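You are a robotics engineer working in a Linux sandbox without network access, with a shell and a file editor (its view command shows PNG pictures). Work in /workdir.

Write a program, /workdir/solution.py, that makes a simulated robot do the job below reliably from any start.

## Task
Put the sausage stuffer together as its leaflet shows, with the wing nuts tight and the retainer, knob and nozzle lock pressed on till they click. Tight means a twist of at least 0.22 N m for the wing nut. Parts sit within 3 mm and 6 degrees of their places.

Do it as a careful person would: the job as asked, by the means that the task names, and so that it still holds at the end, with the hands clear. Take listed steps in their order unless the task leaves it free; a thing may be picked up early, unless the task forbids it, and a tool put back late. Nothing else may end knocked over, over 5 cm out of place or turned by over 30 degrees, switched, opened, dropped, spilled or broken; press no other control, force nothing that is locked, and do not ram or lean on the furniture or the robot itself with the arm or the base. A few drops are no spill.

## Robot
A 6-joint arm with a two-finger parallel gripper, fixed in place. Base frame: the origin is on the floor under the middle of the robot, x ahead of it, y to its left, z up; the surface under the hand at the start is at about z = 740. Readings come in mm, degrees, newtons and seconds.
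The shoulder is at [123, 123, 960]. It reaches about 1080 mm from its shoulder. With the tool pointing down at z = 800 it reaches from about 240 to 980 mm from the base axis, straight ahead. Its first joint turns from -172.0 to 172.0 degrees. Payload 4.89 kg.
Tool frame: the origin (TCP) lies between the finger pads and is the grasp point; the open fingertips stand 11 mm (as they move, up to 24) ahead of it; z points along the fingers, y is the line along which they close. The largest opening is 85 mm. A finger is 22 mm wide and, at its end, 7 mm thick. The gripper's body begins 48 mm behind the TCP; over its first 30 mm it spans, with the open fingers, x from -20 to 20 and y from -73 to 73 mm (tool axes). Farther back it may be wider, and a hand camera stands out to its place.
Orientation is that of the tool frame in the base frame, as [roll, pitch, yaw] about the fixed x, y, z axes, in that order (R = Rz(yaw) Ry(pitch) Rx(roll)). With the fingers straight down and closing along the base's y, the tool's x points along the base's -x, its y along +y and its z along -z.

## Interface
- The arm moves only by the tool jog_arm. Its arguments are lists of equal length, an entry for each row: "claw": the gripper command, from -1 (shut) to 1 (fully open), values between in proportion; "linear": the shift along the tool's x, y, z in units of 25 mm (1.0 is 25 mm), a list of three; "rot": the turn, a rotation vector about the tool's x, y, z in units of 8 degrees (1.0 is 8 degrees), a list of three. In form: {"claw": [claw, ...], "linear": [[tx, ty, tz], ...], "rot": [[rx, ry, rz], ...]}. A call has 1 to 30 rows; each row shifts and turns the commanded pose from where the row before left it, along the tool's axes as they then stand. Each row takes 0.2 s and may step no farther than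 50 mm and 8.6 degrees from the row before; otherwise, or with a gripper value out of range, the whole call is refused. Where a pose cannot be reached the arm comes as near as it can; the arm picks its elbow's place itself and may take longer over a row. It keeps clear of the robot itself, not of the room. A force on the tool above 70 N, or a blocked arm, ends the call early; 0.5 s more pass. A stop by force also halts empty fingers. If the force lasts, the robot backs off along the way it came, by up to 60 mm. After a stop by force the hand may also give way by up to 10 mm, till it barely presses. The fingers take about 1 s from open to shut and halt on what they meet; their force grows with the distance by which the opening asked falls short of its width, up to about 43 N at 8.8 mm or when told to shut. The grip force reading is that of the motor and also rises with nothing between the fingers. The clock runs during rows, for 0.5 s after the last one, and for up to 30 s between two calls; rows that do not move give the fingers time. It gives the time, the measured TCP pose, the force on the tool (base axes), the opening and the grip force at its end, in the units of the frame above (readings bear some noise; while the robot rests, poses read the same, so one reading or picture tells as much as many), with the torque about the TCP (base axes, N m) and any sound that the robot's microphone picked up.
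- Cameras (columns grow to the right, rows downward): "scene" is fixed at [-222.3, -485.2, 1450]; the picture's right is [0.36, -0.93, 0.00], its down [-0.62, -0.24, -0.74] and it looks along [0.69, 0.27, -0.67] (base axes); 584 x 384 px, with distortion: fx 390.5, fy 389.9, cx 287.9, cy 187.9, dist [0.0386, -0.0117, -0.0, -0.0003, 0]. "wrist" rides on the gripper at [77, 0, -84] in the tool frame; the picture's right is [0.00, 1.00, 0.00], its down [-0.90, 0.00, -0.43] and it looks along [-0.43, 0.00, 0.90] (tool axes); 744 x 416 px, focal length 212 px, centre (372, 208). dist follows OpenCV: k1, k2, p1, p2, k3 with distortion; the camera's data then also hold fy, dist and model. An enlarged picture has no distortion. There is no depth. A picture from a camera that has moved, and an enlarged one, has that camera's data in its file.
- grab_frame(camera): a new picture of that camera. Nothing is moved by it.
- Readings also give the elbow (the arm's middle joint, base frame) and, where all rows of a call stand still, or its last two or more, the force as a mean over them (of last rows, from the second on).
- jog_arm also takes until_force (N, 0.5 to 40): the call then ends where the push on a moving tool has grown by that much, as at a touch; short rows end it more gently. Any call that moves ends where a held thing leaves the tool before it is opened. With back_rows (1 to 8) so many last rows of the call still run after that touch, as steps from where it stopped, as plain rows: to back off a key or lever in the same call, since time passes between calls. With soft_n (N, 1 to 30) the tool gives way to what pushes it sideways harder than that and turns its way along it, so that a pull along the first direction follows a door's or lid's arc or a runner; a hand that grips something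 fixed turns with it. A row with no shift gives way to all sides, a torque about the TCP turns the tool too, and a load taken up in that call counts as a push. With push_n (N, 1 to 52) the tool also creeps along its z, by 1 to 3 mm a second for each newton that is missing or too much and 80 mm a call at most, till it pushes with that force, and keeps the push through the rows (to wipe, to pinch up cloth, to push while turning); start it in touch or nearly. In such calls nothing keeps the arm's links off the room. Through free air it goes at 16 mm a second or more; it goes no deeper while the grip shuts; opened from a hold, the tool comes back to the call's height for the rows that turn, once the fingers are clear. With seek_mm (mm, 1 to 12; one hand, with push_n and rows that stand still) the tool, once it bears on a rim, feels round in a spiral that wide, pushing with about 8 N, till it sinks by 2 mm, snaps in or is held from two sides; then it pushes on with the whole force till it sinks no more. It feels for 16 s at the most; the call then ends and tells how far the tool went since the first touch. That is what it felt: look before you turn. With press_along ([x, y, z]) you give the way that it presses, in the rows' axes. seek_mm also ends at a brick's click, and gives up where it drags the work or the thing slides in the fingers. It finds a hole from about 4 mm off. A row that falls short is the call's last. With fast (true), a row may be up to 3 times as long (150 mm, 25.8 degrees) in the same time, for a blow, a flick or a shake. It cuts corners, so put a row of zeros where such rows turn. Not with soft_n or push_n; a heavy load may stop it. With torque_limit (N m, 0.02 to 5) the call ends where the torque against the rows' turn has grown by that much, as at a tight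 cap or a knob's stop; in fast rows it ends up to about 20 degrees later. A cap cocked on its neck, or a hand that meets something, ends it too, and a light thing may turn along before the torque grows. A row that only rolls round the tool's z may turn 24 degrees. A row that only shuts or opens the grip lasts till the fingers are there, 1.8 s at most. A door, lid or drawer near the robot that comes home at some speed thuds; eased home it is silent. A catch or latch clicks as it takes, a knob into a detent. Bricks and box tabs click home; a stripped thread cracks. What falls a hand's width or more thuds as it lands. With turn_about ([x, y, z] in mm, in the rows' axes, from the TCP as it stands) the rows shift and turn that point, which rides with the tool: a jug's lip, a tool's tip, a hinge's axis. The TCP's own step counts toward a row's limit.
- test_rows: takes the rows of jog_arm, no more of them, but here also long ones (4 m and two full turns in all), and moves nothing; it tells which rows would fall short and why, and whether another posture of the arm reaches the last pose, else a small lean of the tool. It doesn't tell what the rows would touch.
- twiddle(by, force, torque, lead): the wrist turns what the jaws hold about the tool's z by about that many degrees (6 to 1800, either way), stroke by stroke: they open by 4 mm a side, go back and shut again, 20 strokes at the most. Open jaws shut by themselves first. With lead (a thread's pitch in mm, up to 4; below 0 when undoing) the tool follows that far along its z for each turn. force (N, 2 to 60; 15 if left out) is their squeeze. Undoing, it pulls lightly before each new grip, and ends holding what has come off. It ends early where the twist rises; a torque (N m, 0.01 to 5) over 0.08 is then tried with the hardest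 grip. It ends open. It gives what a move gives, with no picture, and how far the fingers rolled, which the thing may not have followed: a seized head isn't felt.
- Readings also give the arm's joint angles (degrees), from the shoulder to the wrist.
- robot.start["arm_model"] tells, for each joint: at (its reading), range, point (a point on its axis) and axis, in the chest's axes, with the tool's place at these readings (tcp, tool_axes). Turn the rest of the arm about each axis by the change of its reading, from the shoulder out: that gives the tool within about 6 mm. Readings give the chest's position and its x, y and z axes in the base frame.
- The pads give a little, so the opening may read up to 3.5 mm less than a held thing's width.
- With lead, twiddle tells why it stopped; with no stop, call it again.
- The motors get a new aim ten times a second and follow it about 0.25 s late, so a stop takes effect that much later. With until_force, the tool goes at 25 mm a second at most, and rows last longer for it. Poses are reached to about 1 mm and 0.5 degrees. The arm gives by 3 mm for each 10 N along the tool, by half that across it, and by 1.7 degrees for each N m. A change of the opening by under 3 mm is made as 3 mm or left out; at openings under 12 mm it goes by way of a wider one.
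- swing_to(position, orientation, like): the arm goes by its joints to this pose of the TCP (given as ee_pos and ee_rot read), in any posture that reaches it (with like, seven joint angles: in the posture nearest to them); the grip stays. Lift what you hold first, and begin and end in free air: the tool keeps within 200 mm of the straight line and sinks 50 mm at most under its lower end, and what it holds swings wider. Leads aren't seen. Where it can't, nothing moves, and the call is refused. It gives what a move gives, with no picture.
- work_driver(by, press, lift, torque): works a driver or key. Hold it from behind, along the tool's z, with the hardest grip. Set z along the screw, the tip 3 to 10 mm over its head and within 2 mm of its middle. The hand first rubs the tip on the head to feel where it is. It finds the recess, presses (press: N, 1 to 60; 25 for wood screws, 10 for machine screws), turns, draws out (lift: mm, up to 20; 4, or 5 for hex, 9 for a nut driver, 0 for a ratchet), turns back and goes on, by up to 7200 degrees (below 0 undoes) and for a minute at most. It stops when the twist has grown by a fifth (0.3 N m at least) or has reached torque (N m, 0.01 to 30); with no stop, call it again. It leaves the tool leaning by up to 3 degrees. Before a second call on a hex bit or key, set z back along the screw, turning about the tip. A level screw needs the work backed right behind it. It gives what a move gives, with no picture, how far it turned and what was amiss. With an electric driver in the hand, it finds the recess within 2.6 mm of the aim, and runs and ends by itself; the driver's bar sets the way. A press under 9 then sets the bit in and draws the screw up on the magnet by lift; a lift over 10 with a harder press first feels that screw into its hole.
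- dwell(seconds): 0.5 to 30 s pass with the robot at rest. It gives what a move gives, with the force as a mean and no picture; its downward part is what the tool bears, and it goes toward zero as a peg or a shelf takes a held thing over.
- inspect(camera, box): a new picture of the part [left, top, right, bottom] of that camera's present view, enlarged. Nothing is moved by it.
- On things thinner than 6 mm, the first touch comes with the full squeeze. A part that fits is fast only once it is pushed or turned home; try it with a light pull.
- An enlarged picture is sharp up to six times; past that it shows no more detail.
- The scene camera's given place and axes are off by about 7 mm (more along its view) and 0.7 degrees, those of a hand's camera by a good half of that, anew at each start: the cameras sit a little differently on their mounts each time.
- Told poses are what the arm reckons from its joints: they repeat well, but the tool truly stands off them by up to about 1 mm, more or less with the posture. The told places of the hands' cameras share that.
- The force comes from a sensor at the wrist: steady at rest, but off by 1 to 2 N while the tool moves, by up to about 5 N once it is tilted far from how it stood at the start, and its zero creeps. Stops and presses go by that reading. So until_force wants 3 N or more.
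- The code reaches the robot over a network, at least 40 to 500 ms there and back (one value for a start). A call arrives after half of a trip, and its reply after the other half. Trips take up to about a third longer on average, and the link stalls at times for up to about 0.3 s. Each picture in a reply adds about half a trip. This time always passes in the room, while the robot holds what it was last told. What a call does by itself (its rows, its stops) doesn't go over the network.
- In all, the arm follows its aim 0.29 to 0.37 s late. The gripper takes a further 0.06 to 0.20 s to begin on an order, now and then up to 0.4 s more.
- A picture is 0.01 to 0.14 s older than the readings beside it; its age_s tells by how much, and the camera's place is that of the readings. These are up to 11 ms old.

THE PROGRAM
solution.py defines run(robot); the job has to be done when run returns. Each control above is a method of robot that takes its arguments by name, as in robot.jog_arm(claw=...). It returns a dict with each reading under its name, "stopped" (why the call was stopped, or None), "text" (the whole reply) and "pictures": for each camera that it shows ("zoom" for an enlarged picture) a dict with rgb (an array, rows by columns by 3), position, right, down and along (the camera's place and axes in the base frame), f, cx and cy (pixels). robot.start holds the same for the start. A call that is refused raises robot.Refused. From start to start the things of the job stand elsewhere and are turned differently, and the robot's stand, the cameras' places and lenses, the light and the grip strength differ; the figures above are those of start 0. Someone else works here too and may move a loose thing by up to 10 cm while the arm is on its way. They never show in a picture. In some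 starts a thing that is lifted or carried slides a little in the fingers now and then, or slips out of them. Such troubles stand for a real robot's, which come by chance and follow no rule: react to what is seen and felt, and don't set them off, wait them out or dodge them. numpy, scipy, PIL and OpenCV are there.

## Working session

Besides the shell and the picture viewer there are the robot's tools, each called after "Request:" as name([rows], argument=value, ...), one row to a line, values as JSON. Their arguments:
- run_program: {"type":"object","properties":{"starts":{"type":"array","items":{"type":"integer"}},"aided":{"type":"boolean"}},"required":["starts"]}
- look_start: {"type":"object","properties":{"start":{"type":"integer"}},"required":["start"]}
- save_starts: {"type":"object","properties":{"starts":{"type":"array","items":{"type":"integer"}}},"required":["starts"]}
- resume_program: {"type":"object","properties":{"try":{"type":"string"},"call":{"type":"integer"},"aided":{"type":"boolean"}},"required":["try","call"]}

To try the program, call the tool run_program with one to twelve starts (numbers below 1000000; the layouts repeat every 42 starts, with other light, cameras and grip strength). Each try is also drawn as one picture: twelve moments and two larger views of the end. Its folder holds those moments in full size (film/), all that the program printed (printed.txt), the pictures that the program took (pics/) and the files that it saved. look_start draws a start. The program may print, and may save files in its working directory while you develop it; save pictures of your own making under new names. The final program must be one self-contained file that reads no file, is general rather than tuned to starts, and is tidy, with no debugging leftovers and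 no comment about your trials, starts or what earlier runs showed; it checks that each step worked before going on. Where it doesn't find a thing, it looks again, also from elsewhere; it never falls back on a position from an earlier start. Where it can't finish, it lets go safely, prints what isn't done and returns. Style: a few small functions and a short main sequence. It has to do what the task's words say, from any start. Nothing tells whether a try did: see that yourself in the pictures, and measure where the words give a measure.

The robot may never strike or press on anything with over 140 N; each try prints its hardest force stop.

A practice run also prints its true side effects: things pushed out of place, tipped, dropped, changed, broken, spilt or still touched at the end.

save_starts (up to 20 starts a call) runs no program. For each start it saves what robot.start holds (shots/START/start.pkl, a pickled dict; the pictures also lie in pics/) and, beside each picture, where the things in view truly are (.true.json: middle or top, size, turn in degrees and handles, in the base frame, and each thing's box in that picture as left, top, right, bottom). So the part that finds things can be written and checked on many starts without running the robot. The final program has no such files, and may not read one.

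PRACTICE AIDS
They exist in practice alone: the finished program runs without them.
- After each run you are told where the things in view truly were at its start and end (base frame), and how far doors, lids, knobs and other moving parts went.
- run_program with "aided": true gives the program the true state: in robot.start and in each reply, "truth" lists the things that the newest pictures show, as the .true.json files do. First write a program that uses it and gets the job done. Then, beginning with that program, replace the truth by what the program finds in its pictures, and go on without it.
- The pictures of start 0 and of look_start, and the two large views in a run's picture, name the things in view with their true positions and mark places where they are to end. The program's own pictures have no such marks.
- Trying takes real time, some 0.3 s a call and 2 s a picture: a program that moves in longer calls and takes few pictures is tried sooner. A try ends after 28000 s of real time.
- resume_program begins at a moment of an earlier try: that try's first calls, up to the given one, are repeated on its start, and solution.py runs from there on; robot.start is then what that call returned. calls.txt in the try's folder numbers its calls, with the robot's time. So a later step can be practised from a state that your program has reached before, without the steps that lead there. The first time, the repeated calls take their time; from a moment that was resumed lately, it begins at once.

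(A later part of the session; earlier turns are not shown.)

```bash
cd /workdir/dev; cat src/a_geometry.py src/b_models.py
```

```text
"""Assembles the sausage stuffer in the order of its leaflet.

Lengths are in mm and angles in degrees; a pose is a 4 x 4 matrix in the robot's base frame.
"""
import copy
import functools
import itertools

import cv2
import numpy as np
from scipy.spatial.distance import cdist
from scipy.spatial.transform import Rotation

X, Y, Z = np.eye(3)
RANDOM = np.random.default_rng(0)
TABLE_TOP, MAT_TOP, PLATE_TOP = 740.0, 750.0, 755.3


class Stuck(Exception):
    """The job cannot be finished."""


class Trouble(Exception):
    """A step did not go as planned."""


class Lost(Trouble):
    """A part has to be looked for anew."""

    def __init__(self, part, how):
        super().__init__(f"the {part.kind.name} {how}")
        self.part = part


# ---------------------------------------------------------------- poses

def turn(vector):
    """Rotation matrix of a rotation vector."""
    return cv2.Rodrigues(np.radians(np.asarray(vector, float)))[0]


def twist(matrix):
    """Rotation vector of a rotation matrix."""
    return Rotation.from_matrix(matrix[:3, :3]).as_rotvec(degrees=True)


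def frame(origin=(0, 0, 0), axes=None):
    pose = np.eye(4)
    pose[:3, 3] = origin
    if axes is not None:
        pose[:3, :3] = axes
    return pose


def spin(angle, axis=Z):
    return frame(axes=turn(angle * axis))


def inverse(pose):
    return frame(-pose[:3, :3].T @ pose[:3, 3], pose[:3, :3].T)


def carry(pose, points):
    return np.asarray(points, float) @ pose[:3, :3].T + pose[:3, 3]


def raised(pose, height):
    return frame(height * Z) @ pose


def levelled(pose, height):
    """The pose set upright at this height."""
    return frame([*pose[:2, 3], height], turn(heading(pose[:3, 0]) * Z))


def norm(vectors):
    return np.linalg.norm(vectors, axis=-1)


def unit(vectors):
    return vectors / (norm(vectors)[..., None] + 1e-12)


def heading(vector):
    return np.degrees(np.arctan2(vector[1], vector[0]))


def tween(poses, step):
    """The poses with others between them, no more than `step` mm or half as many degrees apart."""
    dense = [poses[0]]
    for a, b in zip(poses, poses[1:]):
        shift, rotation = b[:3, 3] - a[:3, 3], twist(inverse(a) @ b)
        shares = np.linspace(0, 1, int(max(norm(shift), 2 * norm(rotation)) / step) + 2)[1:]
        dense += [frame(a[:3, 3] + share * shift, a[:3, :3] @ turn(share * rotation)) for share in shares]
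    return dense


def lattice(*ranges):
    """All points with a coordinate from each range."""
    return np.array(list(itertools.product(*ranges)), float)


def angle_between(a, b):
    return np.degrees(np.arccos(np.clip(unit(a) @ unit(b), -1, 1)))


# ---------------------------------------------------------------- solids
# An edge sample is a row (point, tangent, radius); with a radius it stands for the outline of a rod.

def line_samples(a, b, radius, step):
    a, b = np.array(a, float), np.array(b, float)
    count = max(1, round(norm(b - a) / step))
    points = a + np.outer((np.arange(count) + 0.5) / count, b - a)
    sides = (radius, -radius) if radius else (0,)
    return np.vstack([np.c_[points, np.tile([*unit(b - a), r], (count, 1))] for r in sides])


def circle_samples(centre, radius, step):
    count = max(8, round(2 * np.pi * radius / step))
    angle = (np.arange(count) + 0.5) * 2 * np.pi / count
    c, s, zero = np.cos(angle), np.sin(angle), np.zeros(count)
    return np.c_[np.asarray(centre) + radius * np.c_[c, s, zero], -s, c, zero, zero]


class Tube:
    """An upright cylinder. It may have a bore with a chamfered `mouth`, and bevels (width, height) at top and foot."""

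    def __init__(self, radius, bottom, top, bore=0, at=(0, 0), bevel=(0, 0), foot=(0, 0), mouth=0):
        self.radius, self.bottom, self.top = radius, bottom, top
        self.bore, self.at, self.bevel, self.foot, self.mouth = bore, at, bevel, foot, mouth

    def distance(self, points):
        r, z = np.hypot(points[..., 0] - self.at[0], points[..., 1] - self.at[1]), points[..., 2]
        a = np.maximum(r - self.radius, self.bore - r) if self.bore else r - self.radius
        b = np.maximum(self.bottom - z, z - self.top)
        gap = np.hypot(np.maximum(a, 0), np.maximum(b, 0)) + np.minimum(np.maximum(a, b), 0)
        for (width, height), beyond in ((self.bevel, z - self.top), (self.foot, self.bottom - z)):
            if width:
                gap = np.maximum(gap, ((r - self.radius + width) * height + beyond * width) / np.hypot(width, height))
        return np.maximum(gap, (self.bore + self.mouth - r + b) / np.sqrt(2)) if self.mouth else gap

    def edges(self, step):
        low, high = self.bottom + self.foot[1], self.top - self.bevel[1]
        rings = {(self.radius, low), (self.radius, high), (self.radius - self.foot[0], self.bottom),
                 (self.radius - self.bevel[0], self.top), (self.bore, self.bottom + self.mouth),
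                 (self.bore, self.top - self.mouth), *((self.bore + self.mouth, z) for z in (self.bottom, self.top))}
        sides = line_samples([*self.at, low], [*self.at, high], self.radius, step)
        return np.vstack([sides] + [circle_samples([*self.at, z], r, step) for r, z in sorted(rings) if r])


class Block:
    """A box over three ranges, its edges rounded by `soft`."""

    def __init__(self, xs, ys, zs, soft=0):
        low, high = np.sort([xs, ys, zs]).T
        self.centre, self.half, self.soft = (low + high) / 2, (high - low) / 2 - soft, soft

    def distance(self, points):
        q = np.abs(points - self.centre) - self.half
        return norm(np.maximum(q, 0)) + np.minimum(q.max(-1), 0) - self.soft

    def edges(self, step):
        lines = []
        for axis, signs in itertools.product(range(3), itertools.product((-1, 1), repeat=2)):
            ends = [self.centre + self.half * np.insert(signs, axis, end) for end in (-1, 1)]
            lines.append(line_samples(*ends, self.soft, step))
        return np.vstack(lines)


class Shape:
    """A union of solids; `marks` are further level circles (centre, radius) that show on it."""

    def __init__(self, *solids, marks=(), step=1.5):
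        self.solids = solids
        samples = np.vstack([s.edges(step) for s in solids])
        samples = np.vstack([samples[~self.seams(samples)]] + [circle_samples(*m, step) for m in marks])
        self.points, self.tangents, self.radii = samples[:, :3], samples[:, 3:6], samples[:, 6]
        self.skin = np.vstack([self.outline(eye)[0] for eye in 1e4 * np.array([X + Z, Y + Z])])
        low, high = self.skin.min(0), self.skin.max(0)
        self.centre, self.reach = (low + high) / 2, norm(high - low) / 2
        length = (high - low).max()
        shares = np.linspace(-0.5, 0.5, 2 * int(length // 60) + 3)[1::2]
        self.spine = self.centre + np.outer(shares, length * np.eye(3)[(high - low).argmax()])
        scatter = RANDOM.uniform(low, high, (2000, 3))
        self.core = scatter[self.distance(scatter) < -0.5][:100]
        dots = np.vstack([self.skin[::5], np.linspace(0, 2 * self.centre[2] * Z, 12)])
        self.dots = np.c_[dots, np.ones(len(dots))]

    def distance(self, points):
        return np.min([s.distance(points) for s in self.solids], axis=0)

    def squashed(self, factor):
        """This shape, made narrower along y."""
        other, scale = copy.copy(self), np.array([1, factor, 1])
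        other.points, other.tangents, other.core = self.points * scale, unit(self.tangents * scale), self.core * scale
        other.distance = lambda points: self.distance(points / scale)
        return other

    def seams(self, samples):
        """Which edge samples lie buried, or where one solid runs smoothly into the next."""
        across = unit(np.cross(samples[:, 3:6], (0.31, 0.53, 0.79)))
        probes = [np.cos(a) * across + np.sin(a) * np.cross(samples[:, 3:6], across) for a in np.arange(32) * np.pi / 16]
        inside = (self.distance(samples[:, :3] + 0.3 * np.array(probes)) < 0).mean(0)
        return (samples[:, 6] == 0) & ((np.abs(inside - 0.5) < 0.07) | (inside > 0.9))

    def outline(self, eye, pick=slice(None)):
        """Points and tangents of the edges as they lie for a viewer at `eye`."""
        points, tangents, radii = self.points[pick], self.tangents[pick], self.radii[pick, None]
        toward = eye - points
        toward -= tangents * (toward * tangents).sum(-1, keepdims=True)
        far = norm(toward)[..., None] + 1e-9
        sine = np.clip(radii / far, -1, 1)
        aside = sine * toward + np.sqrt(1 - sine ** 2) * np.cross(tangents, toward)
        return points + radii * aside / far, tangents

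    def hides(self, points, eye):
        """Which of the points this shape hides from `eye`."""
        rays, depth = unit(eye - points), np.full(len(points), 0.7)
        nearest = ((self.centre - points) * rays).sum(1)
        end = np.minimum(norm(eye - points), nearest + self.reach)
        hidden = np.zeros(len(points), bool)
        live = np.flatnonzero(norm(points + rays * nearest[:, None] - self.centre) < self.reach + 1)
        while len(live):
            gap = self.distance(points[live] + rays[live] * depth[live, None])
            hidden[live] = gap < -0.1
            depth[live] += np.maximum(gap, 0) + 0.8 + 0.02 * depth[live]
            live = live[~hidden[live] & (depth[live] < end[live])]
        return hidden

    @functools.cache
    def facing(self, direction):
        """Indices of some edge samples that show from far off in this direction."""
        eye = self.centre + 400 * unit(np.array(direction, float))
        points, tangents = self.outline(eye)
        keep = np.flatnonzero(np.abs(tangents @ unit(eye - self.centre)) < 0.9)
        keep = RANDOM.permutation(keep)[:400]
        return keep[~self.hides(points[keep], eye)][:70]


# ---------------------------------------------------------------- the kit
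# The base's frame lies on its plate between the posts: x to the right, y to the back, z up.

SIDES = (1, -1)
POST_X, PEG_X, PEG_Y, PITCH = 62, 82, -73, 1.25
CHAMFERS = dict(bevel=(0.4, 0.4), foot=(0.4, 0.4), mouth=0.7)
BASE = Shape(Block((-110, 110), (-105, 55), (-12.5, 0), 3),
             *[Tube(6.4, 0, 156.3, at=(s * POST_X, 0), bevel=(0.5, 0.5)) for s in SIDES],
             *[Tube(3.9, 156.3, 184.5, at=(s * POST_X, 0), bevel=(0.8, 0.8)) for s in SIDES],
             Tube(6.55, 0, 20.5, at=(-PEG_X, PEG_Y), bevel=(1.2, 1.2)),
             Tube(3.45, 0, 20.5, at=(PEG_X, PEG_Y), bevel=(1.2, 1.2)), step=3)
MAT = Shape(Block((-130, 130), (-165, 165), (-10, 0), 1), Block((-130, 130), (159, 165), (-10, 15), 1), step=6)
RAILS = Shape(*[Block((x - 9.5, x + 9.5), (-146, -84), (0, 8)) for x in (-86, 0)], step=50)
STANDS = Shape(*[Tube(8, 0, 8, at=(x, -126)) for x in (-91, -21)], Block((69, 101), (-112, -103), (0, 13)), step=50)
TABLE = Shape(Block((-900, 900), (-255, 600), (-60, 0)), step=1000)
LEAFLET = Shape(Block((-225, 225), (-10, 20), (-10, 305)), step=500)
LEAFLET_POSE = frame((0, 128, -15), turn(-25 * X))


class Pinch:
    """Two opposite faces of a part, `width` apart, that reach from `low` to `high` along z.

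    The fingers close along y, turned to one of the `headings`, and touch `skew` to either side of the z axis.
    These axes are the part's own unless `seat` gives others.
    """

    def __init__(self, width, low, high, headings=(0,), seat=np.eye(4), skew=0):
        self.width, self.low, self.high, self.headings, self.seat, self.skew = width, low, high, headings, seat, skew


def endwise(bottom, top, reach, at):
    """A pinch along a part's axis, on faces that reach either way along its x from the place `at`."""
    return Pinch(top - bottom, -reach, reach, (0, 180), frame([*at, (bottom + top) / 2], np.array([Y, Z, X]).T))


class Kind:
    """A kind of part, its origin in the middle of its underside.

    `symmetry` is the turn about z that leaves it the same (0 for a round part), `tilts` are the turns about x
    at which it commonly rests, and a `soft` part squashes in the fingers.
    """

    def __init__(self, name, paint, shape, pinches, symmetry=0, tilts=(0,), count=1, soft=False):
        self.name, self.paint, self.shape, self.pinches = name, paint, shape, pinches
        self.symmetry, self.tilts, self.count, self.soft = symmetry, tilts, count, soft

    def variants(self, pose):
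        """The poses at which the part would look the same."""
        if not self.symmetry:
            pose = pose @ spin(heading(pose[2, :2]))
        return [pose @ spin(angle) for angle in range(0, 360, self.symmetry or 15)]


def nozzle(name, radius, length, tilts):
    shape = Shape(Tube(15, 0, 3, radius - 2.1), Tube(radius, 3, length, radius - 2.1))
    return Kind(name, "grey", shape, [Pinch(2 * radius, 3, length)], tilts=tilts)


CUP = Kind("outlet cup", "grey", Shape(
    Tube(29.3, 0, 32), Tube(29.3, 32, 48, 26.8), Block((-18.7, 18.7), (-49.5, -20), (0, 31.5)),
    *[Block((s * 16, s * 18.7), (-58, -49.5), (0, 31.5)) for s in SIDES],
    *[Block((s * 11, s * 18.7), (-58, -54.5), (0, 31.5)) for s in SIDES],
    Tube(3, 31.5, 43, at=(0, -42), bevel=(0.7, 0.7)), marks=[((0, 0, 32), 10.9)]),
    [Pinch(58.6, 0, 48, range(0, 360, 15))], symmetry=360)
GASKET = Kind("gasket", "red", Shape(Tube(26, 0, 5, 17)), [Pinch(52, 0, 5)], soft=True)
PLUNGER = Kind("plunger", "grey", Shape(Tube(23, 0, 8), Tube(14, 8, 12.3), Tube(6, 12.3, 178, bevel=(1.3, 1.3))),
               [Pinch(12, 13, 176)], tilts=(0, 96))
SEAL = Kind("piston seal", "blue", Shape(Tube(23, 0, 6, 14.5)), [Pinch(46, 0, 6)], soft=True)
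RETAINER = Kind("retainer disc", "grey", Shape(Tube(22, 0, 11, 6.2, bevel=(1.7, 1.7), foot=(1.7, 1.7))),
                [Pinch(44, 1.7, 9.3)], tilts=(0, 24))
BARREL = Kind("barrel", "mirror", Shape(Tube(26, 0, 120, 24)), [Pinch(52, 0, 120)], tilts=(0, 90))
HEAD = Kind("cross head", "red", Shape(Block((-78, 78), (-24, 24), (0, 12)), marks=[
    ((0, 0, 12), 10.1), *[((s * POST_X, 0, 12), 4.6) for s in SIDES]]), [Pinch(48, 0, 12)], symmetry=180)
BUSH = Kind("guide bush", "yellow", Shape(Tube(9.55, 0, 10, 6.4), Tube(15, 10, 21, 6.4, **CHAMFERS)),
            [Pinch(30, 10, 21)], tilts=range(0, 181, 30))
WASHER = Kind("washer", "grey", Shape(Tube(12, 0, 3, 4.4, **CHAMFERS), step=1), [Pinch(24, 0, 3)], count=2)
WINGS = Pinch(5, -10, 10, seat=frame(17 * Z, turn(90 * Y)))
NUT = Kind("wing nut", "grey", Shape(Tube(8.5, 0, 11.5, 4.4, mouth=0.7), *[
    Block((s * 6.2, s * 18.7), (-2.5, 2.5), (3.8, 20.4), 1.6) for s in SIDES], step=1),
    [WINGS, Pinch(38, 4, 20, (-18, -13, -9, 0, 9, 13, 18), spin(90), skew=1), endwise(0, 20.4, 10, (0, 0)),
     endwise(0, 11.5, 4, (0, 6.5)), endwise(3.8, 20.4, 4, (13.5, 0))],
    symmetry=180, tilts=(0, 90), count=2)
KNOB = Kind("palm knob", "grey", Shape(Tube(12.75, 0, 19), Tube(21, 19, 37, bevel=(7, 6))), [Pinch(42, 19, 31)],
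            tilts=(0, 65, 90))
STEEL = nozzle("steel nozzle", 8.3, 75, (85, 100))
LOCK = Kind("nozzle lock", "yellow", Shape(Block((-19, 19), (-16, 9), (0, 16)), marks=[((0, 0, z), 3.3) for z in (0, 16)]),
            [Pinch(38, 0, 16, (90, 270), seat=frame(-3.5 * Y))], symmetry=360)
WIDE = nozzle("wide nozzle", 9.5, 85, (0, 94))
THIN = nozzle("thin nozzle", 6.2, 65, (0, 98))
KINDS = (CUP, GASKET, PLUNGER, SEAL, RETAINER, BARREL, HEAD, BUSH, WASHER, NUT, KNOB, STEEL, LOCK, WIDE, THIN)
SLIGHT, REVERSIBLE = (GASKET, SEAL, WASHER, NUT), (GASKET, SEAL, RETAINER, BARREL, HEAD, WASHER, LOCK)


# ---------------------------------------------------------------- the gripper, in the tool's frame

CAMERA_MOUNT = frame((77, 0, -84.2), turn(90 * Z) @ turn(-25.5 * X))


def fingertip(gap):
    """How far the fingertips stand ahead of the TCP at this opening."""
    return np.sqrt(57.15 ** 2 - (gap / 2 - 5.2) ** 2) - 32.7


def finger_shape(gap):
    """The fingers as they block the hand camera's view."""
    tip, inner = fingertip(gap), gap / 2
    pads = [Block((-12, 12), (s * (inner - 0.5), s * (inner + 8)), (tip - 38, tip + 1)) for s in SIDES]
    backs = [Block((-9, 9), (s * (inner + 6), s * (inner + 15)), (tip - 40, tip - 5)) for s in SIDES]
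    links = [Block((-18, 18), (s * inner, s * 75), (-90, tip - 36)) for s in SIDES]
    return Shape(*pads, *backs, *links, Block((-21, 21), (-45, 45), (-90, -46)), step=50)


def balls(xs, ys, zs, radius):
    centres = lattice(xs, ys, zs)
    return np.c_[centres, np.full(len(centres), radius)]


def tip_balls(gap):
    """Balls (centre, radius) along the edges of the fingertips."""
    return balls((-9.5, -3, 3, 9.5), np.outer(SIDES, (gap / 2 + 1.5, gap / 2 + 5.5)).ravel(), [fingertip(gap) - 1.5], 1.5)


@functools.cache
def hand_balls(gap):
    """Balls (centre, radius) that fill the hand at this opening, with some room to spare round its body."""
    tip, inner = fingertip(gap), gap / 2
    knuckle, joint = np.array([inner + 7.5, tip - 43.5]), np.array([inner + 25.5, tip - 50.5])
    bars = np.vstack([np.linspace(knuckle, (13, -88), 4), np.linspace(joint, (55 + gap / 12, -65 - 0.28 * gap), 4)])
    half = np.vstack([
        balls((-7.5, -2.5, 2.5, 7.5), [inner + 3.5], tip - np.linspace(3.5, 34, 6), 3.5),
        balls((-3.5, 3.5), [inner + 9.5], tip - np.linspace(10.5, 34, 4), 4.5),
        *[balls((-11, 0, 11), [y], [z], 9.5) for y, z in bars],
        balls((-10, 10), [7], [-57], 12), balls([0], [20], [-80], 26), balls([-45], [7], (-92, -105, -118), 15),
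        balls([82], [8], (-99, -104), 20), balls([52], [0], [-119], 14), balls([0], [0], range(-125, -240, -25), 42)])
    return np.vstack([tip_balls(gap), half, half * [1, -1, 1, 1]])
```

```bash
cd /workdir/dev; cat src/c_arm.py src/d_vision.py
```

```text
# ---------------------------------------------------------------- the arm

class Chain:
    """Kinematics of the arm in its elbow-up posture, with the lengths taken from the arm model."""

    def __init__(self, start):
        model = start["arm_model"]
        points = np.array(model["point"]) + start["chest position"]
        side = np.array(model["axis"][1])
        flat = points - np.outer(points @ side, side)
        self.root, self.offset = points[0], (points[5] - points[0]) @ side
        self.upper, self.fore = norm(flat[3] - flat[1]), norm(flat[4] - flat[3])
        wrist = points[5] + np.array(model["axis"][5]) * ((points[6] - points[5]) @ model["axis"][5])
        self.link = norm(wrist - points[5])
        self.tool = norm(np.add(model["tcp"], start["chest position"]) - wrist)
        self.limits = np.delete(np.array(model["range"], float), 2, axis=0)

    def joints(self, pose):
        """Joint angles that reach the pose, or None."""
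        x_axis, z_axis = pose[:3, 0], pose[:3, 2]
        wrist = pose[:3, 3] - self.tool * z_axis - self.root
        square = wrist[0] ** 2 + wrist[1] ** 2 - self.offset ** 2
        if square < 100 ** 2:
            return None
        base = heading(wrist) - heading([np.sqrt(square), self.offset])
        out, side = turn(base * Z).T[:2]
        link = unit(np.cross(z_axis, side))
        ahead, up = np.sqrt(square) - self.link * link @ out, wrist[2] - self.link * link[2]
        cosine = (ahead ** 2 + up ** 2 - self.upper ** 2 - self.fore ** 2) / (2 * self.upper * self.fore)
        if abs(cosine) > 1:
            return None
        bend = np.arccos(cosine)
        shoulder = heading([up, ahead]) - heading([self.upper + self.fore * cosine, self.fore * np.sin(bend)])
        elbow = np.degrees(bend)
        return np.array([base, shoulder, elbow, shoulder + elbow - heading([link @ out, -link[2]]),
                         90 + heading([z_axis @ np.cross(side, link), -z_axis @ side]),
                         heading([-link @ x_axis, -np.cross(z_axis, link) @ x_axis])])

    def links(self, joints):
        """The tool's pose, and the places of the shoulder, the elbow and the three wrist joints."""
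        base, shoulder, elbow, pitch, yaw, roll = joints
        axes = turn(base * Z)
        elbow_at = self.root + axes @ turn(shoulder * Y) @ (self.upper * Z)
        first = elbow_at + axes @ turn((shoulder + elbow) * Y) @ (self.fore * Z)
        second = first + self.offset * axes[:, 1]
        axes = axes @ turn((shoulder + elbow - pitch) * Y)
        third = second + self.link * axes[:, 0]
        axes = axes @ turn((90 - yaw) * X) @ turn(180 * Y) @ turn(roll * Z)
        return frame(third + self.tool * axes[:, 2], axes), np.array([self.root, elbow_at, first, second, third])


class Arm:
    """Moves the tool through poses. `aim` is the pose last commanded, and `load` the part held at `hold`."""

    def __init__(self, robot):
        self.robot, self.chain, self.claw = robot, Chain(robot.start), 1.0
        self.load = self.hold = None
        self.note(robot.start)
        self.aim = self.pose

    def note(self, reading):
        self.reading, self.gap = reading, reading["finger_gap"]
        self.pose = frame(reading["ee_pos"], Rotation.from_euler("xyz", reading["ee_rot"], degrees=True).as_matrix())
        self.joints = np.delete(reading["joint angles"], 2)
        if self.load:
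            self.load.pose = self.pose @ self.hold
            if "left the tool" in (reading["stopped"] or ""):
                self.aim = self.pose
                raise Lost(self.unload(), "slipped out of the fingers")
        return reading

    def unload(self):
        """Take note that the part is held no longer. Returns the part."""
        part, self.load = self.load, None
        part.shape = part.kind.shape
        return part

    @staticmethod
    def steps(start, poses, stride, swing=8.0):
        """Rows (shift, turn) that lead straight from pose to pose."""
        rows = []
        for end in poses:
            shift, rotation = end[:3, 3] - start[:3, 3], twist(inverse(start) @ end)
            count = int(np.ceil(max(norm(shift) / stride, norm(rotation) / swing, 0.1)))
            rows += [((start[:3, :3] @ turn(rotation * i / count)).T @ shift / count, rotation / count)
                     for i in range(count)]
            start = end
        return rows

    def arguments(self, rows):
        return dict(claw=[self.claw] * len(rows), linear=[(shift / 25).tolist() for shift, _ in rows],
                    rot=[(rotation / 8).tolist() for _, rotation in rows])

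    def follow(self, poses, stride=48.0, pause=0, **options):
        """Go through the poses, then stand for `pause` rows. Returns the last reading."""
        rows = self.steps(self.aim, poses, stride) + [(0 * Z, 0 * Z)] * pause
        for first in range(0, len(rows), 30):
            self.note(self.robot.jog_arm(**self.arguments(rows[first:first + 30]), **options))
            if self.reading["stopped"]:
                break
        self.aim = poses[-1] if poses else self.aim
        miss = inverse(self.aim) @ self.pose
        if self.reading["stopped"] or norm(miss[:3, 3]) > 3 or norm(twist(miss)) > 1.5:
            self.aim = self.pose
        return self.reading

    def shift(self, offset, **options):
        """Move by the offset from where the tool really is."""
        self.aim = frame(self.pose[:3, 3], self.aim[:3, :3])
        return self.follow([frame(offset) @ self.aim], **options)

    def settle(self, place, point=0 * Z):
        """Bring a point that rides with the tool as near to the place as the arm's small steps allow."""
        for tolerance in (0.3, 0.4, 0.5, 0.6):
            miss = place - carry(self.pose, point)
            if norm(miss * [1, 1, 0.7]) > tolerance:
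                self.shift(miss, pause=2)

    def roll(self, angle, swing=23.0, **options):
        """Turn the tool about its own z."""
        self.aim = self.aim @ spin(angle)
        self.note(self.robot.jog_arm(**self.arguments(self.steps(np.eye(4), [spin(angle / 2), spin(angle)], 1, swing)), **options))
        self.aim = self.pose if self.reading["stopped"] else frame(self.pose[:3, 3], self.aim[:3, :3])
        return self.reading

    def can_follow(self, poses):
        """Whether the robot itself sees no bar to going through the poses."""
        keep = np.unique(np.linspace(0, len(poses) - 1, min(len(poses), 30)).round().astype(int))
        rows = self.steps(self.aim, [poses[i] for i in keep], 1e4, 360)
        return "would fall short" not in self.robot.test_rows(**self.arguments(rows))

    def sweep(self, start, end):
        """Poses on the way from start to end with all joints turning evenly."""
        a, b = self.chain.joints(start), self.chain.joints(end)
        count = int(np.ceil(max(norm(end[:3, 3] - start[:3, 3]) / 40, np.abs(b - a).max() / 7, 1)))
        while True:
            poses = [self.chain.links(a + (b - a) * (i + 1) / count)[0] for i in range(count)]
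            if len(self.steps(start, poses, 48)) == count:
                return poses
            count += 1

    def open_to(self, *gaps):
        """Bring the fingers to each of these openings in turn."""
        claws, still = np.clip(np.array(gaps) / 42.6 - 1, -1, 1).tolist(), [[0, 0, 0]] * len(gaps)
        self.claw = claws[-1]
        return self.note(self.robot.jog_arm(claw=claws, linear=still, rot=still))

    def grip(self, width):
        """Shut on a thing of this width, in small steps so as not to flick it away."""
        return self.open_to(*[gap for gap in width + np.array([6.5, 3, -0.5, -4]) if gap > 12], width - 10)

# ---------------------------------------------------------------- pictures

class View:
    """One picture, the pose of its camera, and what stands in the way of that camera.

    Masks and coarse matching work on a copy that is shrunk to suit things at `distance`.
    """

    def __init__(self, picture, tool=None, mount=None, blockers=(), distance=1e4):
        self.rgb, self.blockers, self.tool = picture["rgb"], list(blockers), tool
        self.shrink = min(1.0, 1.8 * distance / picture["f"])
        self.fine = cv2.GaussianBlur(self.rgb.astype("u2") * 256, (0, 0), 0.8)
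        self.f, self.centre = picture["f"], np.array([picture["cx"], picture["cy"]]) - 0.5
        self.size = np.array(self.rgb.shape[1::-1])
        axes = Rotation.from_matrix(np.array([picture["right"], picture["down"], picture["along"]]).T).as_matrix()
        self.pose, self.station = frame(picture["position"], axes), tuple(np.round(picture["position"]))
        if tool is not None:
            # The camera's axes are told more finely than the tool's.
            self.tool = frame(tool[:3, 3], axes @ CAMERA_MOUNT[:3, :3].T)
            self.pose = self.tool @ mount

    @property
    def small(self):
        shrunk = cv2.resize(self.rgb.astype("f4"), None, fx=self.shrink, fy=self.shrink, interpolation=cv2.INTER_AREA)
        return cv2.GaussianBlur(shrunk, (0, 0), 0.8)

    def paints(self):
        """A mask for each colour of the kit."""
        red, green, blue = np.log(np.moveaxis(self.small, 2, 0) + 4)
        greenness, warmth = green - (red + blue) / 2, red - blue
        masks = {"red": (warmth > 0.45) & (greenness < -0.1), "yellow": (warmth > 0.45) & (greenness > 0.1),
                 "blue": warmth < -0.5, "grey": (np.abs(warmth) < 0.45) & (np.abs(greenness - 0.02) < 0.11)}
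        return {paint: mask.astype("u1") for paint, mask in masks.items()} | {"mirror": np.ones(red.shape, "u1")}

    def grain(self):
        """The way the edges run near each pixel, as vectors of twice their angle, up to 100 long."""
        level = np.log(self.small + 20)
        dx, dy = (cv2.Sobel(level, cv2.CV_32F, k, 1 - k) / 8 for k in (1, 0))
        field = np.dstack([(dx * dx - dy * dy).mean(2), (2 * dx * dy).mean(2)])
        field = cv2.GaussianBlur(field / (norm(field)[..., None] + 0.015 ** 2), (0, 0), 1.6)
        return np.round(100 * field / np.maximum(norm(field)[..., None], 0.6)).astype("i1")

    def busy(self):
        """A mask of the pixels near sharp edges; shadows are too soft to count."""
        level = np.log(self.small + 20)
        return cv2.dilate((norm(level - cv2.GaussianBlur(level, (0, 0), 2)) > 0.065).astype("u1"), np.ones((7, 7), "u1"))

    def pixels(self, local):
        return self.f * local[..., :2] / np.maximum(local[..., 2:], 1e-3) + self.centre

    def locate(self, points):
        return self.pixels(carry(inverse(self.pose), points))

    def frames(self, pixels, margin=3):
        return ((pixels > margin) & (pixels < self.size - 1 - margin)).all(-1)

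    def on_level(self, pixels, height):
        """Where the pixels' rays meet a level plane."""
        flat = (np.asarray(pixels, float) - self.centre) / self.f
        rays = np.concatenate([flat, np.ones_like(flat[..., :1])], -1) @ self.pose[:3, :3].T
        return self.pose[:3, 3] + rays * (height - self.pose[2, 3]) / np.minimum(rays[..., 2:], -1e-3)

    def sample(self, pixels):
        return cv2.remap(self.fine, pixels.astype("f4"), None, cv2.INTER_LINEAR, borderMode=cv2.BORDER_REPLICATE) / np.float32(256)

    def values(self, mask, points):
        """The mask's values at those of the points that lie in the picture, and 0 at the others."""
        return cv2.remap(mask, (self.shrink * self.locate(points))[None].clip(-9, 9e3).astype("f4"), None, cv2.INTER_NEAREST)[0]

    def gather(self, field, local, pivot, changes):
        """A field's values at points in the camera's frame, after each small shift and turn about `pivot`."""
        axes = self.pose[:3, None, :3]
        motions = np.vstack([np.broadcast_to(axes, (3, *local.shape)), np.radians(np.cross(axes, local - pivot))])
        rates = (motions[..., :2] - motions[..., 2:] * local[:, :2] / local[:, 2:]) * self.f / local[:, 2:]
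        pixels = changes.astype("f4") @ rates.reshape(6, -1).astype("f4") + self.pixels(local).ravel().astype("f4")
        pixels *= self.shrink
        return cv2.remap(field, pixels.reshape(len(changes), -1, 2), None, cv2.INTER_NEAREST).reshape(len(changes), -1)

    def match(self, shape, pose, changes, paint=None):
        """How well the shape fits the picture's edges and colours after each of the changes (up to 1)."""
        into, toward = inverse(self.pose) @ pose, unit(carry(inverse(pose), self.pose[:3, 3]) - shape.centre)
        local, _, normals = self.project(shape, pose, shape.facing(tuple(np.round(4 * toward))))
        doubled = np.c_[normals[:, 0] ** 2 - normals[:, 1] ** 2, 2 * normals[:, 0] * normals[:, 1]].astype("f4")
        pivot = carry(into, shape.centre)
        score = self.gather(self.grain, local, pivot, changes) @ doubled.ravel() / (100 * len(local))
        if paint:
            score *= np.minimum(1, 0.3 + self.gather(self.paints[paint], carry(into, shape.core[:24]), pivot, changes).mean(1))
        return score

    def discount(self, shape, pose, filled=True):
        """Take the edges of a thing that is known already out of the busy mask."""
        for solid in shape.solids:
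            pixels = self.shrink * self.locate(carry(pose, solid.edges(6)[:, :3]))
            hull = cv2.convexHull(pixels.clip(-1e4, 1e4).astype("i4"))
            cv2.polylines(self.busy, [hull], True, 0, 19)
            if filled:
                cv2.fillConvexPoly(self.busy, hull, 0)

    def visible(self, shape, pose):
        """Indices of the shape's edge samples that this view would show."""
        eye = carry(inverse(pose), self.pose[:3, 3])
        points, tangents = shape.outline(eye)
        crosswise = np.abs((unit(eye - points) * tangents).sum(1)) < 0.95
        keep = np.flatnonzero(crosswise & self.frames(self.locate(carry(pose, points))))
        keep = keep[~shape.hides(points[keep], eye)]
        for other, place in self.blockers:
            into = inverse(place) @ pose
            keep = keep[~other.hides(carry(into, points[keep]), carry(into, eye))]
        return keep

    def project(self, shape, pose, pick):
        """Edge samples in the camera's frame, their pixels, and their normals in the picture."""
        into = inverse(self.pose) @ pose
        points, tangents = shape.outline(inverse(into)[:3, 3], pick)
        local, tangents = carry(into, points), tangents @ into[:3, :3].T
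        along = unit(tangents[:, :2] - local[:, :2] * tangents[:, 2:] / local[:, 2:])
        return local, self.pixels(local), along[:, ::-1] * [-1, 1]

    def search(self, pixels, normals, reach):
        """Offset along each normal to the likeliest edge within about `reach` pixels, and its strength (0 to 1)."""
        steps = np.arange(-np.ceil(reach) - 2, np.ceil(reach) + 3)
        lines = pixels[:, None] + steps[:, None] * normals[:, None]
        along = normals[:, None, ::-1] * [-1, 1]
        profile = sum(self.sample(lines + k * along) for k in (-1.5, 0, 1.5)) / 3
        slope = norm(profile[:, 2:] - profile[:, :-2]) / 2
        before, peak, after = slope[:, :-2], slope[:, 1:-1], slope[:, 2:]
        strength = peak ** 2 / (peak + 1.5 + 0.02 * norm(profile[:, 2:-2])) ** 2 * ((peak >= before) & (peak > after))
        offset = steps[2:-2] + np.clip(0.5 * (after - before) / np.maximum(2 * peak - before - after, 1e-6), -1, 1)
        best = np.arange(len(pixels)), (strength * np.exp(-(offset / reach) ** 2)).argmax(1)
        return offset[best], strength[best]


def equations(view, shape, pose, local, normals, offsets):
    """How small shifts and turns of the shape and of the camera, each in its own frame, move edges by `offsets`."""
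    pull = view.f / local[:, 2:] * np.c_[normals, -(normals * local[:, :2]).sum(1) / local[:, 2]]
    into = inverse(pose) @ view.pose
    own, lever = pull @ into[:3, :3].T, carry(into, local) - shape.centre
    return np.c_[own, np.radians(np.cross(lever, own)), -pull, -np.radians(np.cross(local, pull)), offsets]


def edge_equations(view, shape, pose, pick, reach):
    """Weighted equations that take the picked edge samples to the edges found within `reach` pixels."""
    local, pixels, normals = view.project(shape, pose, pick)
    offsets, strength = view.search(pixels, normals, reach)
    weights = np.sqrt(strength / (1 + (2.5 * offsets / reach) ** 2))
    return equations(view, shape, pose, local, normals, offsets) * weights[:, None]


def shift_equations(view, shape, pose):
    """Equations that take the shape to where this view alone shows it, up to 16 mm away."""
    shifts = lattice(range(-16, 17), range(-16, 17), range(-9, 10, 3)) @ view.pose[:3, :3].T
    seen = fit(shape, best_match(shape, [pose], np.hstack([shifts, 0 * shifts]), [view])[1], [view], (2, 1))
    pick = view.visible(shape, pose)
    local, pixels, normals = view.project(shape, pose, pick)
    return equations(view, shape, pose, local, normals, ((view.project(shape, seen, pick)[1] - pixels) * normals).sum(1))


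def nudged(pose, change, centre=0 * Z):
    """The pose shifted and turned (about `centre`) in its own frame."""
    return pose @ frame(centre + change[:3], turn(change[3:6])) @ frame(-centre)


def solve(rows, drift, spread):
    """Least-squares change, held by a prior of width `spread` from which the estimate is `drift` away."""
    a, b, stiffness = rows[:, :len(spread)], rows[:, -1], 1 / np.square(spread)
    return np.linalg.solve(a.T @ a + np.diag(stiffness), a.T @ b - stiffness * drift)


def fit(shape, pose, views, reaches=(3, 2, 1, 0.6, 0.4), spread=(3, 3, 3, 8, 8, 8)):
    """Bring the shape's edges onto those in the pictures; `reaches` are the search widths in mm."""
    drift = np.zeros(6)
    for reach in reaches:
        picks = [(view, view.visible(shape, pose)) for view in views]
        for _ in range(2):
            rows = [edge_equations(view, shape, pose, pick, max(1.5, reach * view.f / norm(view.pose[:3, 3] - pose[:3, 3])))
                    for view, pick in picks if len(pick)]
            if not rows:
                return pose
            change = solve(np.vstack(rows), drift, spread)
            pose, drift = nudged(pose, change, shape.centre), drift + change
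    return pose


def agreement(shape, pose, views):
    """The share (0 to 1) of the shape's visible edges that the pictures bear out, each camera's aim being a little off."""
    marks = [np.zeros(20)]
    for view in views:
        pick = view.visible(shape, pose)
        if len(pick):
            local, pixels, normals = view.project(shape, pose, pick)
            reach, slack, tries = max(1.2, 0.5 * view.f / local[:, 2].mean()), 0.003 * view.f, []
            for width in (reach + slack, reach, 0):
                offset, strength = view.search(pixels, normals, reach)
                tries.append(np.minimum(strength / 0.4, 1) * (np.abs(offset) < reach))
                if width:
                    offset, strength = view.search(pixels, normals, width)
                    pixels = pixels + solve(np.c_[normals, offset] * strength[:, None], 0, (slack, slack))
            marks.append(max(tries, key=np.sum))
    return np.concatenate(marks).mean()


def best_match(shape, poses, changes, views, paint=None):
    """The best score and pose that come of making one of the changes (in the base frame) to one of the poses."""
    scores = np.array([sum(view.match(shape, pose, changes, paint) for view in views) for pose in poses]) / len(views)
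    which, how = np.unravel_index(scores.argmax(), scores.shape)
    back = poses[which][:3, :3].T
    return scores.max(), nudged(poses[which], np.r_[back @ changes[how, :3], back @ changes[how, 3:]], shape.centre)


def shake(shape, pose, views, paint, spread):
    """Improve a rough pose by ever smaller random changes."""
    for scale in (1, 0.8, 0.6, 0.45, 0.3, 0.2):
        changes = np.vstack([np.zeros(6), RANDOM.normal(size=(1500, 6)) * spread * scale])
        pose = best_match(shape, [pose], changes, views, paint)[1]
    return pose
```

```bash
cd /workdir/dev; cat src/e_setup.py src/f_find.py src/ia_search.py
```

```text
# ---------------------------------------------------------------- looking

def tool_axes(toward, tilt=0.0):
    """Fingers down with the camera facing the heading `toward`, then swung that way by `tilt`."""
    return turn(toward * Z) @ turn((180 - tilt) * Y)


def viewpoint(target, toward, pitch, distance, tilt=None):
    """Tool pose whose camera sees the target along the heading `toward`, `pitch` away from straight down."""
    axes = tool_axes(toward, pitch - 15 if tilt is None else tilt)
    return frame(target - distance * tool_axes(toward, pitch)[:, 2] - axes @ CAMERA_MOUNT[:3, 3], axes)


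class Eye:
    """The hand camera."""

    def __init__(self, arm):
        self.arm, self.mount = arm, CAMERA_MOUNT
        picture = arm.robot.grab_frame(camera="wrist")["pictures"]["wrist"]
        self.f, self.size = picture["f"], np.array(picture["rgb"].shape[1::-1])

    def shoot(self, target, radius, blockers=()):
        """A picture that is enlarged to hold a ball of this radius round the target."""
        local = carry(inverse(self.arm.pose @ self.mount), target)
        zoom = np.clip(self.size[1] / 2 / (self.f * radius * norm(local) / local[2] ** 2), 1.05, 6)
        half = self.size / 2 / zoom
        middle = np.clip(self.size / 2 + self.f * local[:2] / local[2], half, self.size - half)
        reply = self.arm.robot.inspect(camera="wrist", box=np.r_[middle - half, middle + half].tolist())
        SPY(self, reply)  #dev
        blockers = [(finger_shape(self.arm.gap), self.arm.pose), *blockers]
        return View(reply["pictures"]["zoom"], self.arm.pose, self.mount, blockers, norm(local))

    def calibrate(self, base, views):
        """Find the base's pose and the camera's seat on the hand together. Returns the base's pose."""
        drift, spread = np.zeros(12), (20, 20, 2, 0.02, 0.02, 10, 10, 10, 10, 1, 1, 1)
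        for reach in (None, 4, 3, 2, 2, 1.5, 1.5, 1.5):
            rows = [edge_equations(view, BASE, base, view.visible(BASE, base), reach) if reach else
                    shift_equations(view, BASE, base) for view in views]
            change = solve(np.vstack(rows), drift, spread)
            base, self.mount, drift = nudged(base, change, BASE.centre), nudged(self.mount, change[6:]), drift + change
            for view in views:
                view.pose = view.tool @ self.mount
        return base


def red_plate(view):
    """Rough pose of the base from the largest red patch of its size, or None."""
    red, green, blue = np.moveaxis(view.fine / 256 + 4, 2, 0)
    mask = ((red > 1.65 * green) & (red > 1.65 * blue) & (green < 1.35 * blue)).astype("u1")
    mask = cv2.morphologyEx(mask, cv2.MORPH_CLOSE, np.ones((7, 7), "u1"))
    mask = cv2.morphologyEx(mask, cv2.MORPH_OPEN, np.ones((9, 9), "u1"))
    outlines = cv2.findContours(mask, cv2.RETR_EXTERNAL, cv2.CHAIN_APPROX_NONE)[0]
    for outline in sorted(outlines, key=cv2.contourArea, reverse=True):
        corners = cv2.boxPoints(cv2.minAreaRect(view.on_level(outline[:, 0], PLATE_TOP - 3)[:, :2].astype("f4")))
        short, long = sorted([corners[1] - corners[0], corners[2] - corners[1]], key=norm)
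        if 130 < norm(short) < 200 and 195 < norm(long) < 270:
            middle = corners.mean(0)
            back = heading(short * np.sign(short @ middle))
            return frame([*middle, PLATE_TOP], turn((back - 90) * Z)) @ frame(25 * Y)
    return None



# ---------------------------------------------------------------- finding parts

class Part:
    def __init__(self, kind, pose, score=1.0):
        self.kind, self.shape, self.pose, self.score = kind, kind.shape, pose, score

    @property
    def centre(self):
        return carry(self.pose, self.shape.centre)

    def overlaps(self, shape, pose):
        return (shape.distance(carry(inverse(pose) @ self.pose, self.shape.core)) < 0.5).mean() > 0.1


def resting_axes(kind, effort):
    """The ways in which the kind may rest: upright, commonly (effort 1), or at all (effort 2)."""
    step = min(24, np.degrees(5 / kind.shape.reach))
    for tilt in ([0], kind.tilts, range(0, 91 if kind in REVERSIBLE else 181, 30 if kind.symmetry else 15))[effort]:
        upright = tilt % 180 == 0
        for roll in range(0, kind.symmetry, 30) if effort == 2 and kind.symmetry and not upright else [0]:
            for yaw in np.arange(0, (kind.symmetry or 1) if upright else 360, step):
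                yield turn(yaw * Z) @ turn(tilt * X) @ turn(roll * Z)


def best_views(views, point):
    """From each place of the camera, the view that has the point nearest to its middle."""
    chosen = {}
    for view in sorted(views, key=lambda view: np.abs(view.locate(point) / view.size - 0.5).max()):
        if view.frames(view.locate(point), 10):
            chosen.setdefault(view.station, view)
    return list(chosen.values())


def likeness(kind, pose, views):
    """How well the pictures bear out a part of this kind at this pose, in outline and colour (0 to 1)."""
    painted = [0.0]
    for view in views:
        core = carry(pose, kind.shape.core)
        painted += list(view.values(view.paints[kind.paint], core)[view.frames(view.locate(core))])
    return agreement(kind.shape, pose, views) * min(1, 0.3 + np.mean(painted))


def spots(views, area, paint):
    """Places in the area, well apart, where most of the camera's places show sharp edges by that paint."""
    seen, busy = {}, {}
    for view in views:
        mask = view.busy & cv2.dilate(view.paints[paint], np.ones((7, 7), "u1"))
        seen[view.station] = seen.get(view.station, 0) | view.frames(view.locate(area))
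        busy[view.station] = busy.get(view.station, 0) | view.values(mask, area)
    live, found = area[sum(busy.values()) > np.maximum(0.6 * sum(seen.values()), 1)], []
    near = cdist(live, live, "chebyshev") < 19
    while near.sum(1).max(initial=0) > 5:
        most = near.sum(1).argmax()
        found.append(live[most])
        near &= np.outer(~near[most], ~near[most])
    return found


def proposals(kind, places, views, effort):
    """Rough poses of the kind, the best first and at most one near each place."""
    shape, found = kind.shape, []
    changes = lattice(*[np.linspace(-24, 24, 21)] * 2, (-5, 0, 5, 10), [0], [0], [0])
    poses = [frame(axes=axes) @ frame(-point) for axes in resting_axes(kind, effort)
             for point in (shape.spine if effort else [shape.centre])]
    poses = [raised(pose, TABLE_TOP + 5 - carry(pose, shape.skin)[:, 2].min()) for pose in poses]
    for place in places:
        near = best_views(views, place + carry(poses[0], shape.centre) * Z - place * Z)
        if len(near) > 1:
            found.append(best_match(shape, [frame(place * [1, 1, 0]) @ pose for pose in poses], changes, near, kind.paint))
    return [pose for score, pose in sorted(found, key=lambda entry: -entry[0]) if score > 0.2]


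def refined(kind, pose, views, tries=3):
    """The part that fits the views best near a rough pose."""
    shape, tilt, parts = kind.shape, min(12, 300 / kind.shape.reach), []
    for attempt in range(tries + 1):
        start = shake(shape, pose, views, kind.paint, (2, 2, 3, tilt, tilt, tilt)) if attempt else pose
        fitted = fit(shape, start, views, (2, 1.2, 0.6), (3, 3, 3, 5, 5, 5))
        parts.append(Part(kind, fitted, likeness(kind, fitted, views)))
        if parts[-1].score > 0.8:
            break
    return max(parts, key=lambda part: part.score)


def level_if_likely(part, views):
    """The part standing level, if the views bear that out as well as its slight tilt; else the part as it is."""
    if part.pose[2, 2] < 0.98:
        return part
    pose = fit(part.shape, levelled(part.pose, part.pose[2, 3]), views, (2, 1.2, 0.6), (3, 3, 3, 0.001, 0.001, 5))
    level = Part(part.kind, pose, likeness(part.kind, pose, views))
    return level if level.score > part.score - 0.03 or angle_between(part.pose[:3, 2], Z) < 2.5 else part


def identify(world, area, views, efforts):
    """Add to the world those of its missing parts that the views show clearly. Returns doubtful ones, the best first."""
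    doubtful = []
    for view in views:
        for shape, pose in world.things() + view.blockers[:1]:
            if shape not in (STANDS, RAILS):
                view.discount(shape, pose, filled=shape not in (MAT, TABLE, BASE))
    for effort in efforts:
        kinds = [kind for kind in world.missing() if effort != 1 or kind.tilts != (0,)]
        places = {paint: spots(views, area, paint) for paint in {kind.paint for kind in kinds}}
        found = [refined(kind, pose, best_views(views, carry(pose, kind.shape.centre)))
                 for kind in kinds for pose in proposals(kind, places[kind.paint], views, effort)[:2 * kind.count + effort]]
        for part in sorted(found, key=lambda part: -part.score):
            if part.score > 0.72 and world.admits(part):
                world.parts.append(part)
                LOG('  found', effort, part.kind.name, round(part.score, 2), carry(inverse(world.base), part.centre).round(), round(angle_between(part.pose[:3, 2], Z)))  #dev
                for view in views:
                    view.discount(part.shape, part.pose)
        doubtful += [part for part in found if part.score > 0.48]
    return sorted(doubtful, key=lambda part: -part.score)


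# ---------------------------------------------------------------- getting to know the table

SURVEYS = [(325, -65), (-325, -65), (0, -45)], [(side * x, y) for side in SIDES for x, y in ((200, -120), (380, 70), (540, -90))]


def spot_base(hand):
    """Rough pose of the base, from either camera and from several places."""
    arm = hand.arm
    arm.follow([raised(arm.pose, max(0, 1100 - arm.pose[2, 3]))], pause=3)
    for toward in (-20, 20, -60, 60):
        for camera in ("wrist", "scene"):
            base = red_plate(View(arm.robot.grab_frame(camera=camera)["pictures"][camera]))
            if base is not None:
                return base
        hand.pilot.travel(frame(turn(toward * Z) @ (480, 0, 1130), tool_axes(toward)))
    raise Trouble("the stuffer's base is nowhere to be seen")


def measure_base(hand, base):
    """Look at the base from all round, which also shows how the camera sits on the hand."""
    eye, world, views = hand.eye, hand.world, []
    for yaw, pitch, distance, tilt in ((0, 12, 350, -3), (80, 45, 400, 30), (80, 5, 340, 0), (0, 60, 330, 35),
                                       (0, 10, 280, -20), (-80, 5, 340, 0), (-80, 45, 400, 30)):
        world.stand_base(base)
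        middle = carry(base, (0, -25, 70))
        if hand.pilot.travel(hand.pilot.within_reach(viewpoint(middle, heading(base[:3, 1]) + yaw, pitch, distance, tilt))):
            views.append(eye.shoot(middle, 135))
            seen = red_plate(views[0]) if len(views) == 1 else None
            if seen is not None:
                base = fit(BASE, seen, views, (10, 6, 3, 2), (20, 20, 2, 0.02, 0.02, 10))
    world.stand_base(eye.calibrate(base, views))
    LOG("base", world.base[:3, 3], np.round([agreement(BASE, world.base, [view]) for view in views], 2))  #dev
    return len(views) > 3 and agreement(BASE, world.base, views) > 0.65


def overlook(hand, x, y):
    """Pictures of the table round a place in the base's frame, from four sides."""
    base, views = hand.world.base, []
    stuffer = [(BASE, base)] + [(part.shape, part.pose) for part in hand.world.fitted]
    hand.pilot.climb(hand.arm.aim)
    hand.arm.open_to(85)
    for aside, back in ((-130, -150), (-130, 90), (130, 90), (130, -150)):
        axes = tool_axes(heading(base[:3, 1]), heading([350, -back]) - 10)
        pose = frame(carry(base, (x + aside * np.copysign(1, x), y + back, 350)) - axes @ CAMERA_MOUNT[:3, 3], axes)
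        if hand.pilot.travel(hand.pilot.above(hand.pilot.within_reach(pose))):
            targets = carry(base, lattice((x - 95, x + 95), (y - 115, y, y + 115), [10]))
            views += [hand.eye.shoot(target, 90, stuffer) for target in targets]
    return views


def find_mat(world, side, views):
    rough = [world.base @ frame((298 * side, -55, MAT_TOP - PLATE_TOP)) @ spin(yaw) for yaw in range(-6, 7, 2)]
    shifts = lattice(*[range(-30, 31, 2)] * 2, *[[0]] * 4)
    mat = fit(MAT, best_match(MAT, rough, shifts, views)[1], views, (5, 3, 2, 1), (30, 30, 0.1, 0.02, 0.02, 10))
    world.fixtures += [(MAT, mat), (STANDS if side > 0 else RAILS, mat)]
    world.mats[side] = mat


def verify(hand, part):
    """Add a doubtful part to the world if a close look bears it out."""
    hand.world.parts.append(part)
    try:
        hand.review(part, 0.62)
    except Trouble:
        hand.world.parts.remove(part)


def survey(hand, x, y, efforts=(0, 1, 2)):
    """Bring what is known of the loose parts round a place in the base's frame up to date."""
    world, views = hand.world, overlook(hand, x, y)
    if abs(x) > 300 and np.sign(x) not in world.mats:
        find_mat(world, np.sign(x), views)
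    for part in world.loose():
        near = best_views(views, part.centre)
        if len(near) > 2 and refined(part.kind, part.pose, near, 0).score < 0.45:
            world.parts.remove(part)
    area = carry(world.base, lattice(np.arange(x - 230, x + 231, 4), np.arange(max(y - 200, -248), y + 171, 4), [-3]))
    for part in identify(world, area, views, efforts):
        if world.admits(part):
            LOG('  doubt', part.kind.name, round(part.score, 2), carry(inverse(world.base), part.centre).round(), round(angle_between(part.pose[:3, 2], Z)))  #dev
            verify(hand, part)


def search(hand, near):
    """Survey the table, beginning near a point, until no part is missing."""
    near = carry(inverse(hand.world.base), near)[:2]
    for x, y in [place for places in SURVEYS for place in sorted(places, key=lambda place: norm(place - near))]:
        if hand.world.missing():
            LOG('  survey', x, y, [kind.name for kind in hand.world.missing()], hand.arm.reading["time"])  #dev
            survey(hand, x, y)
```

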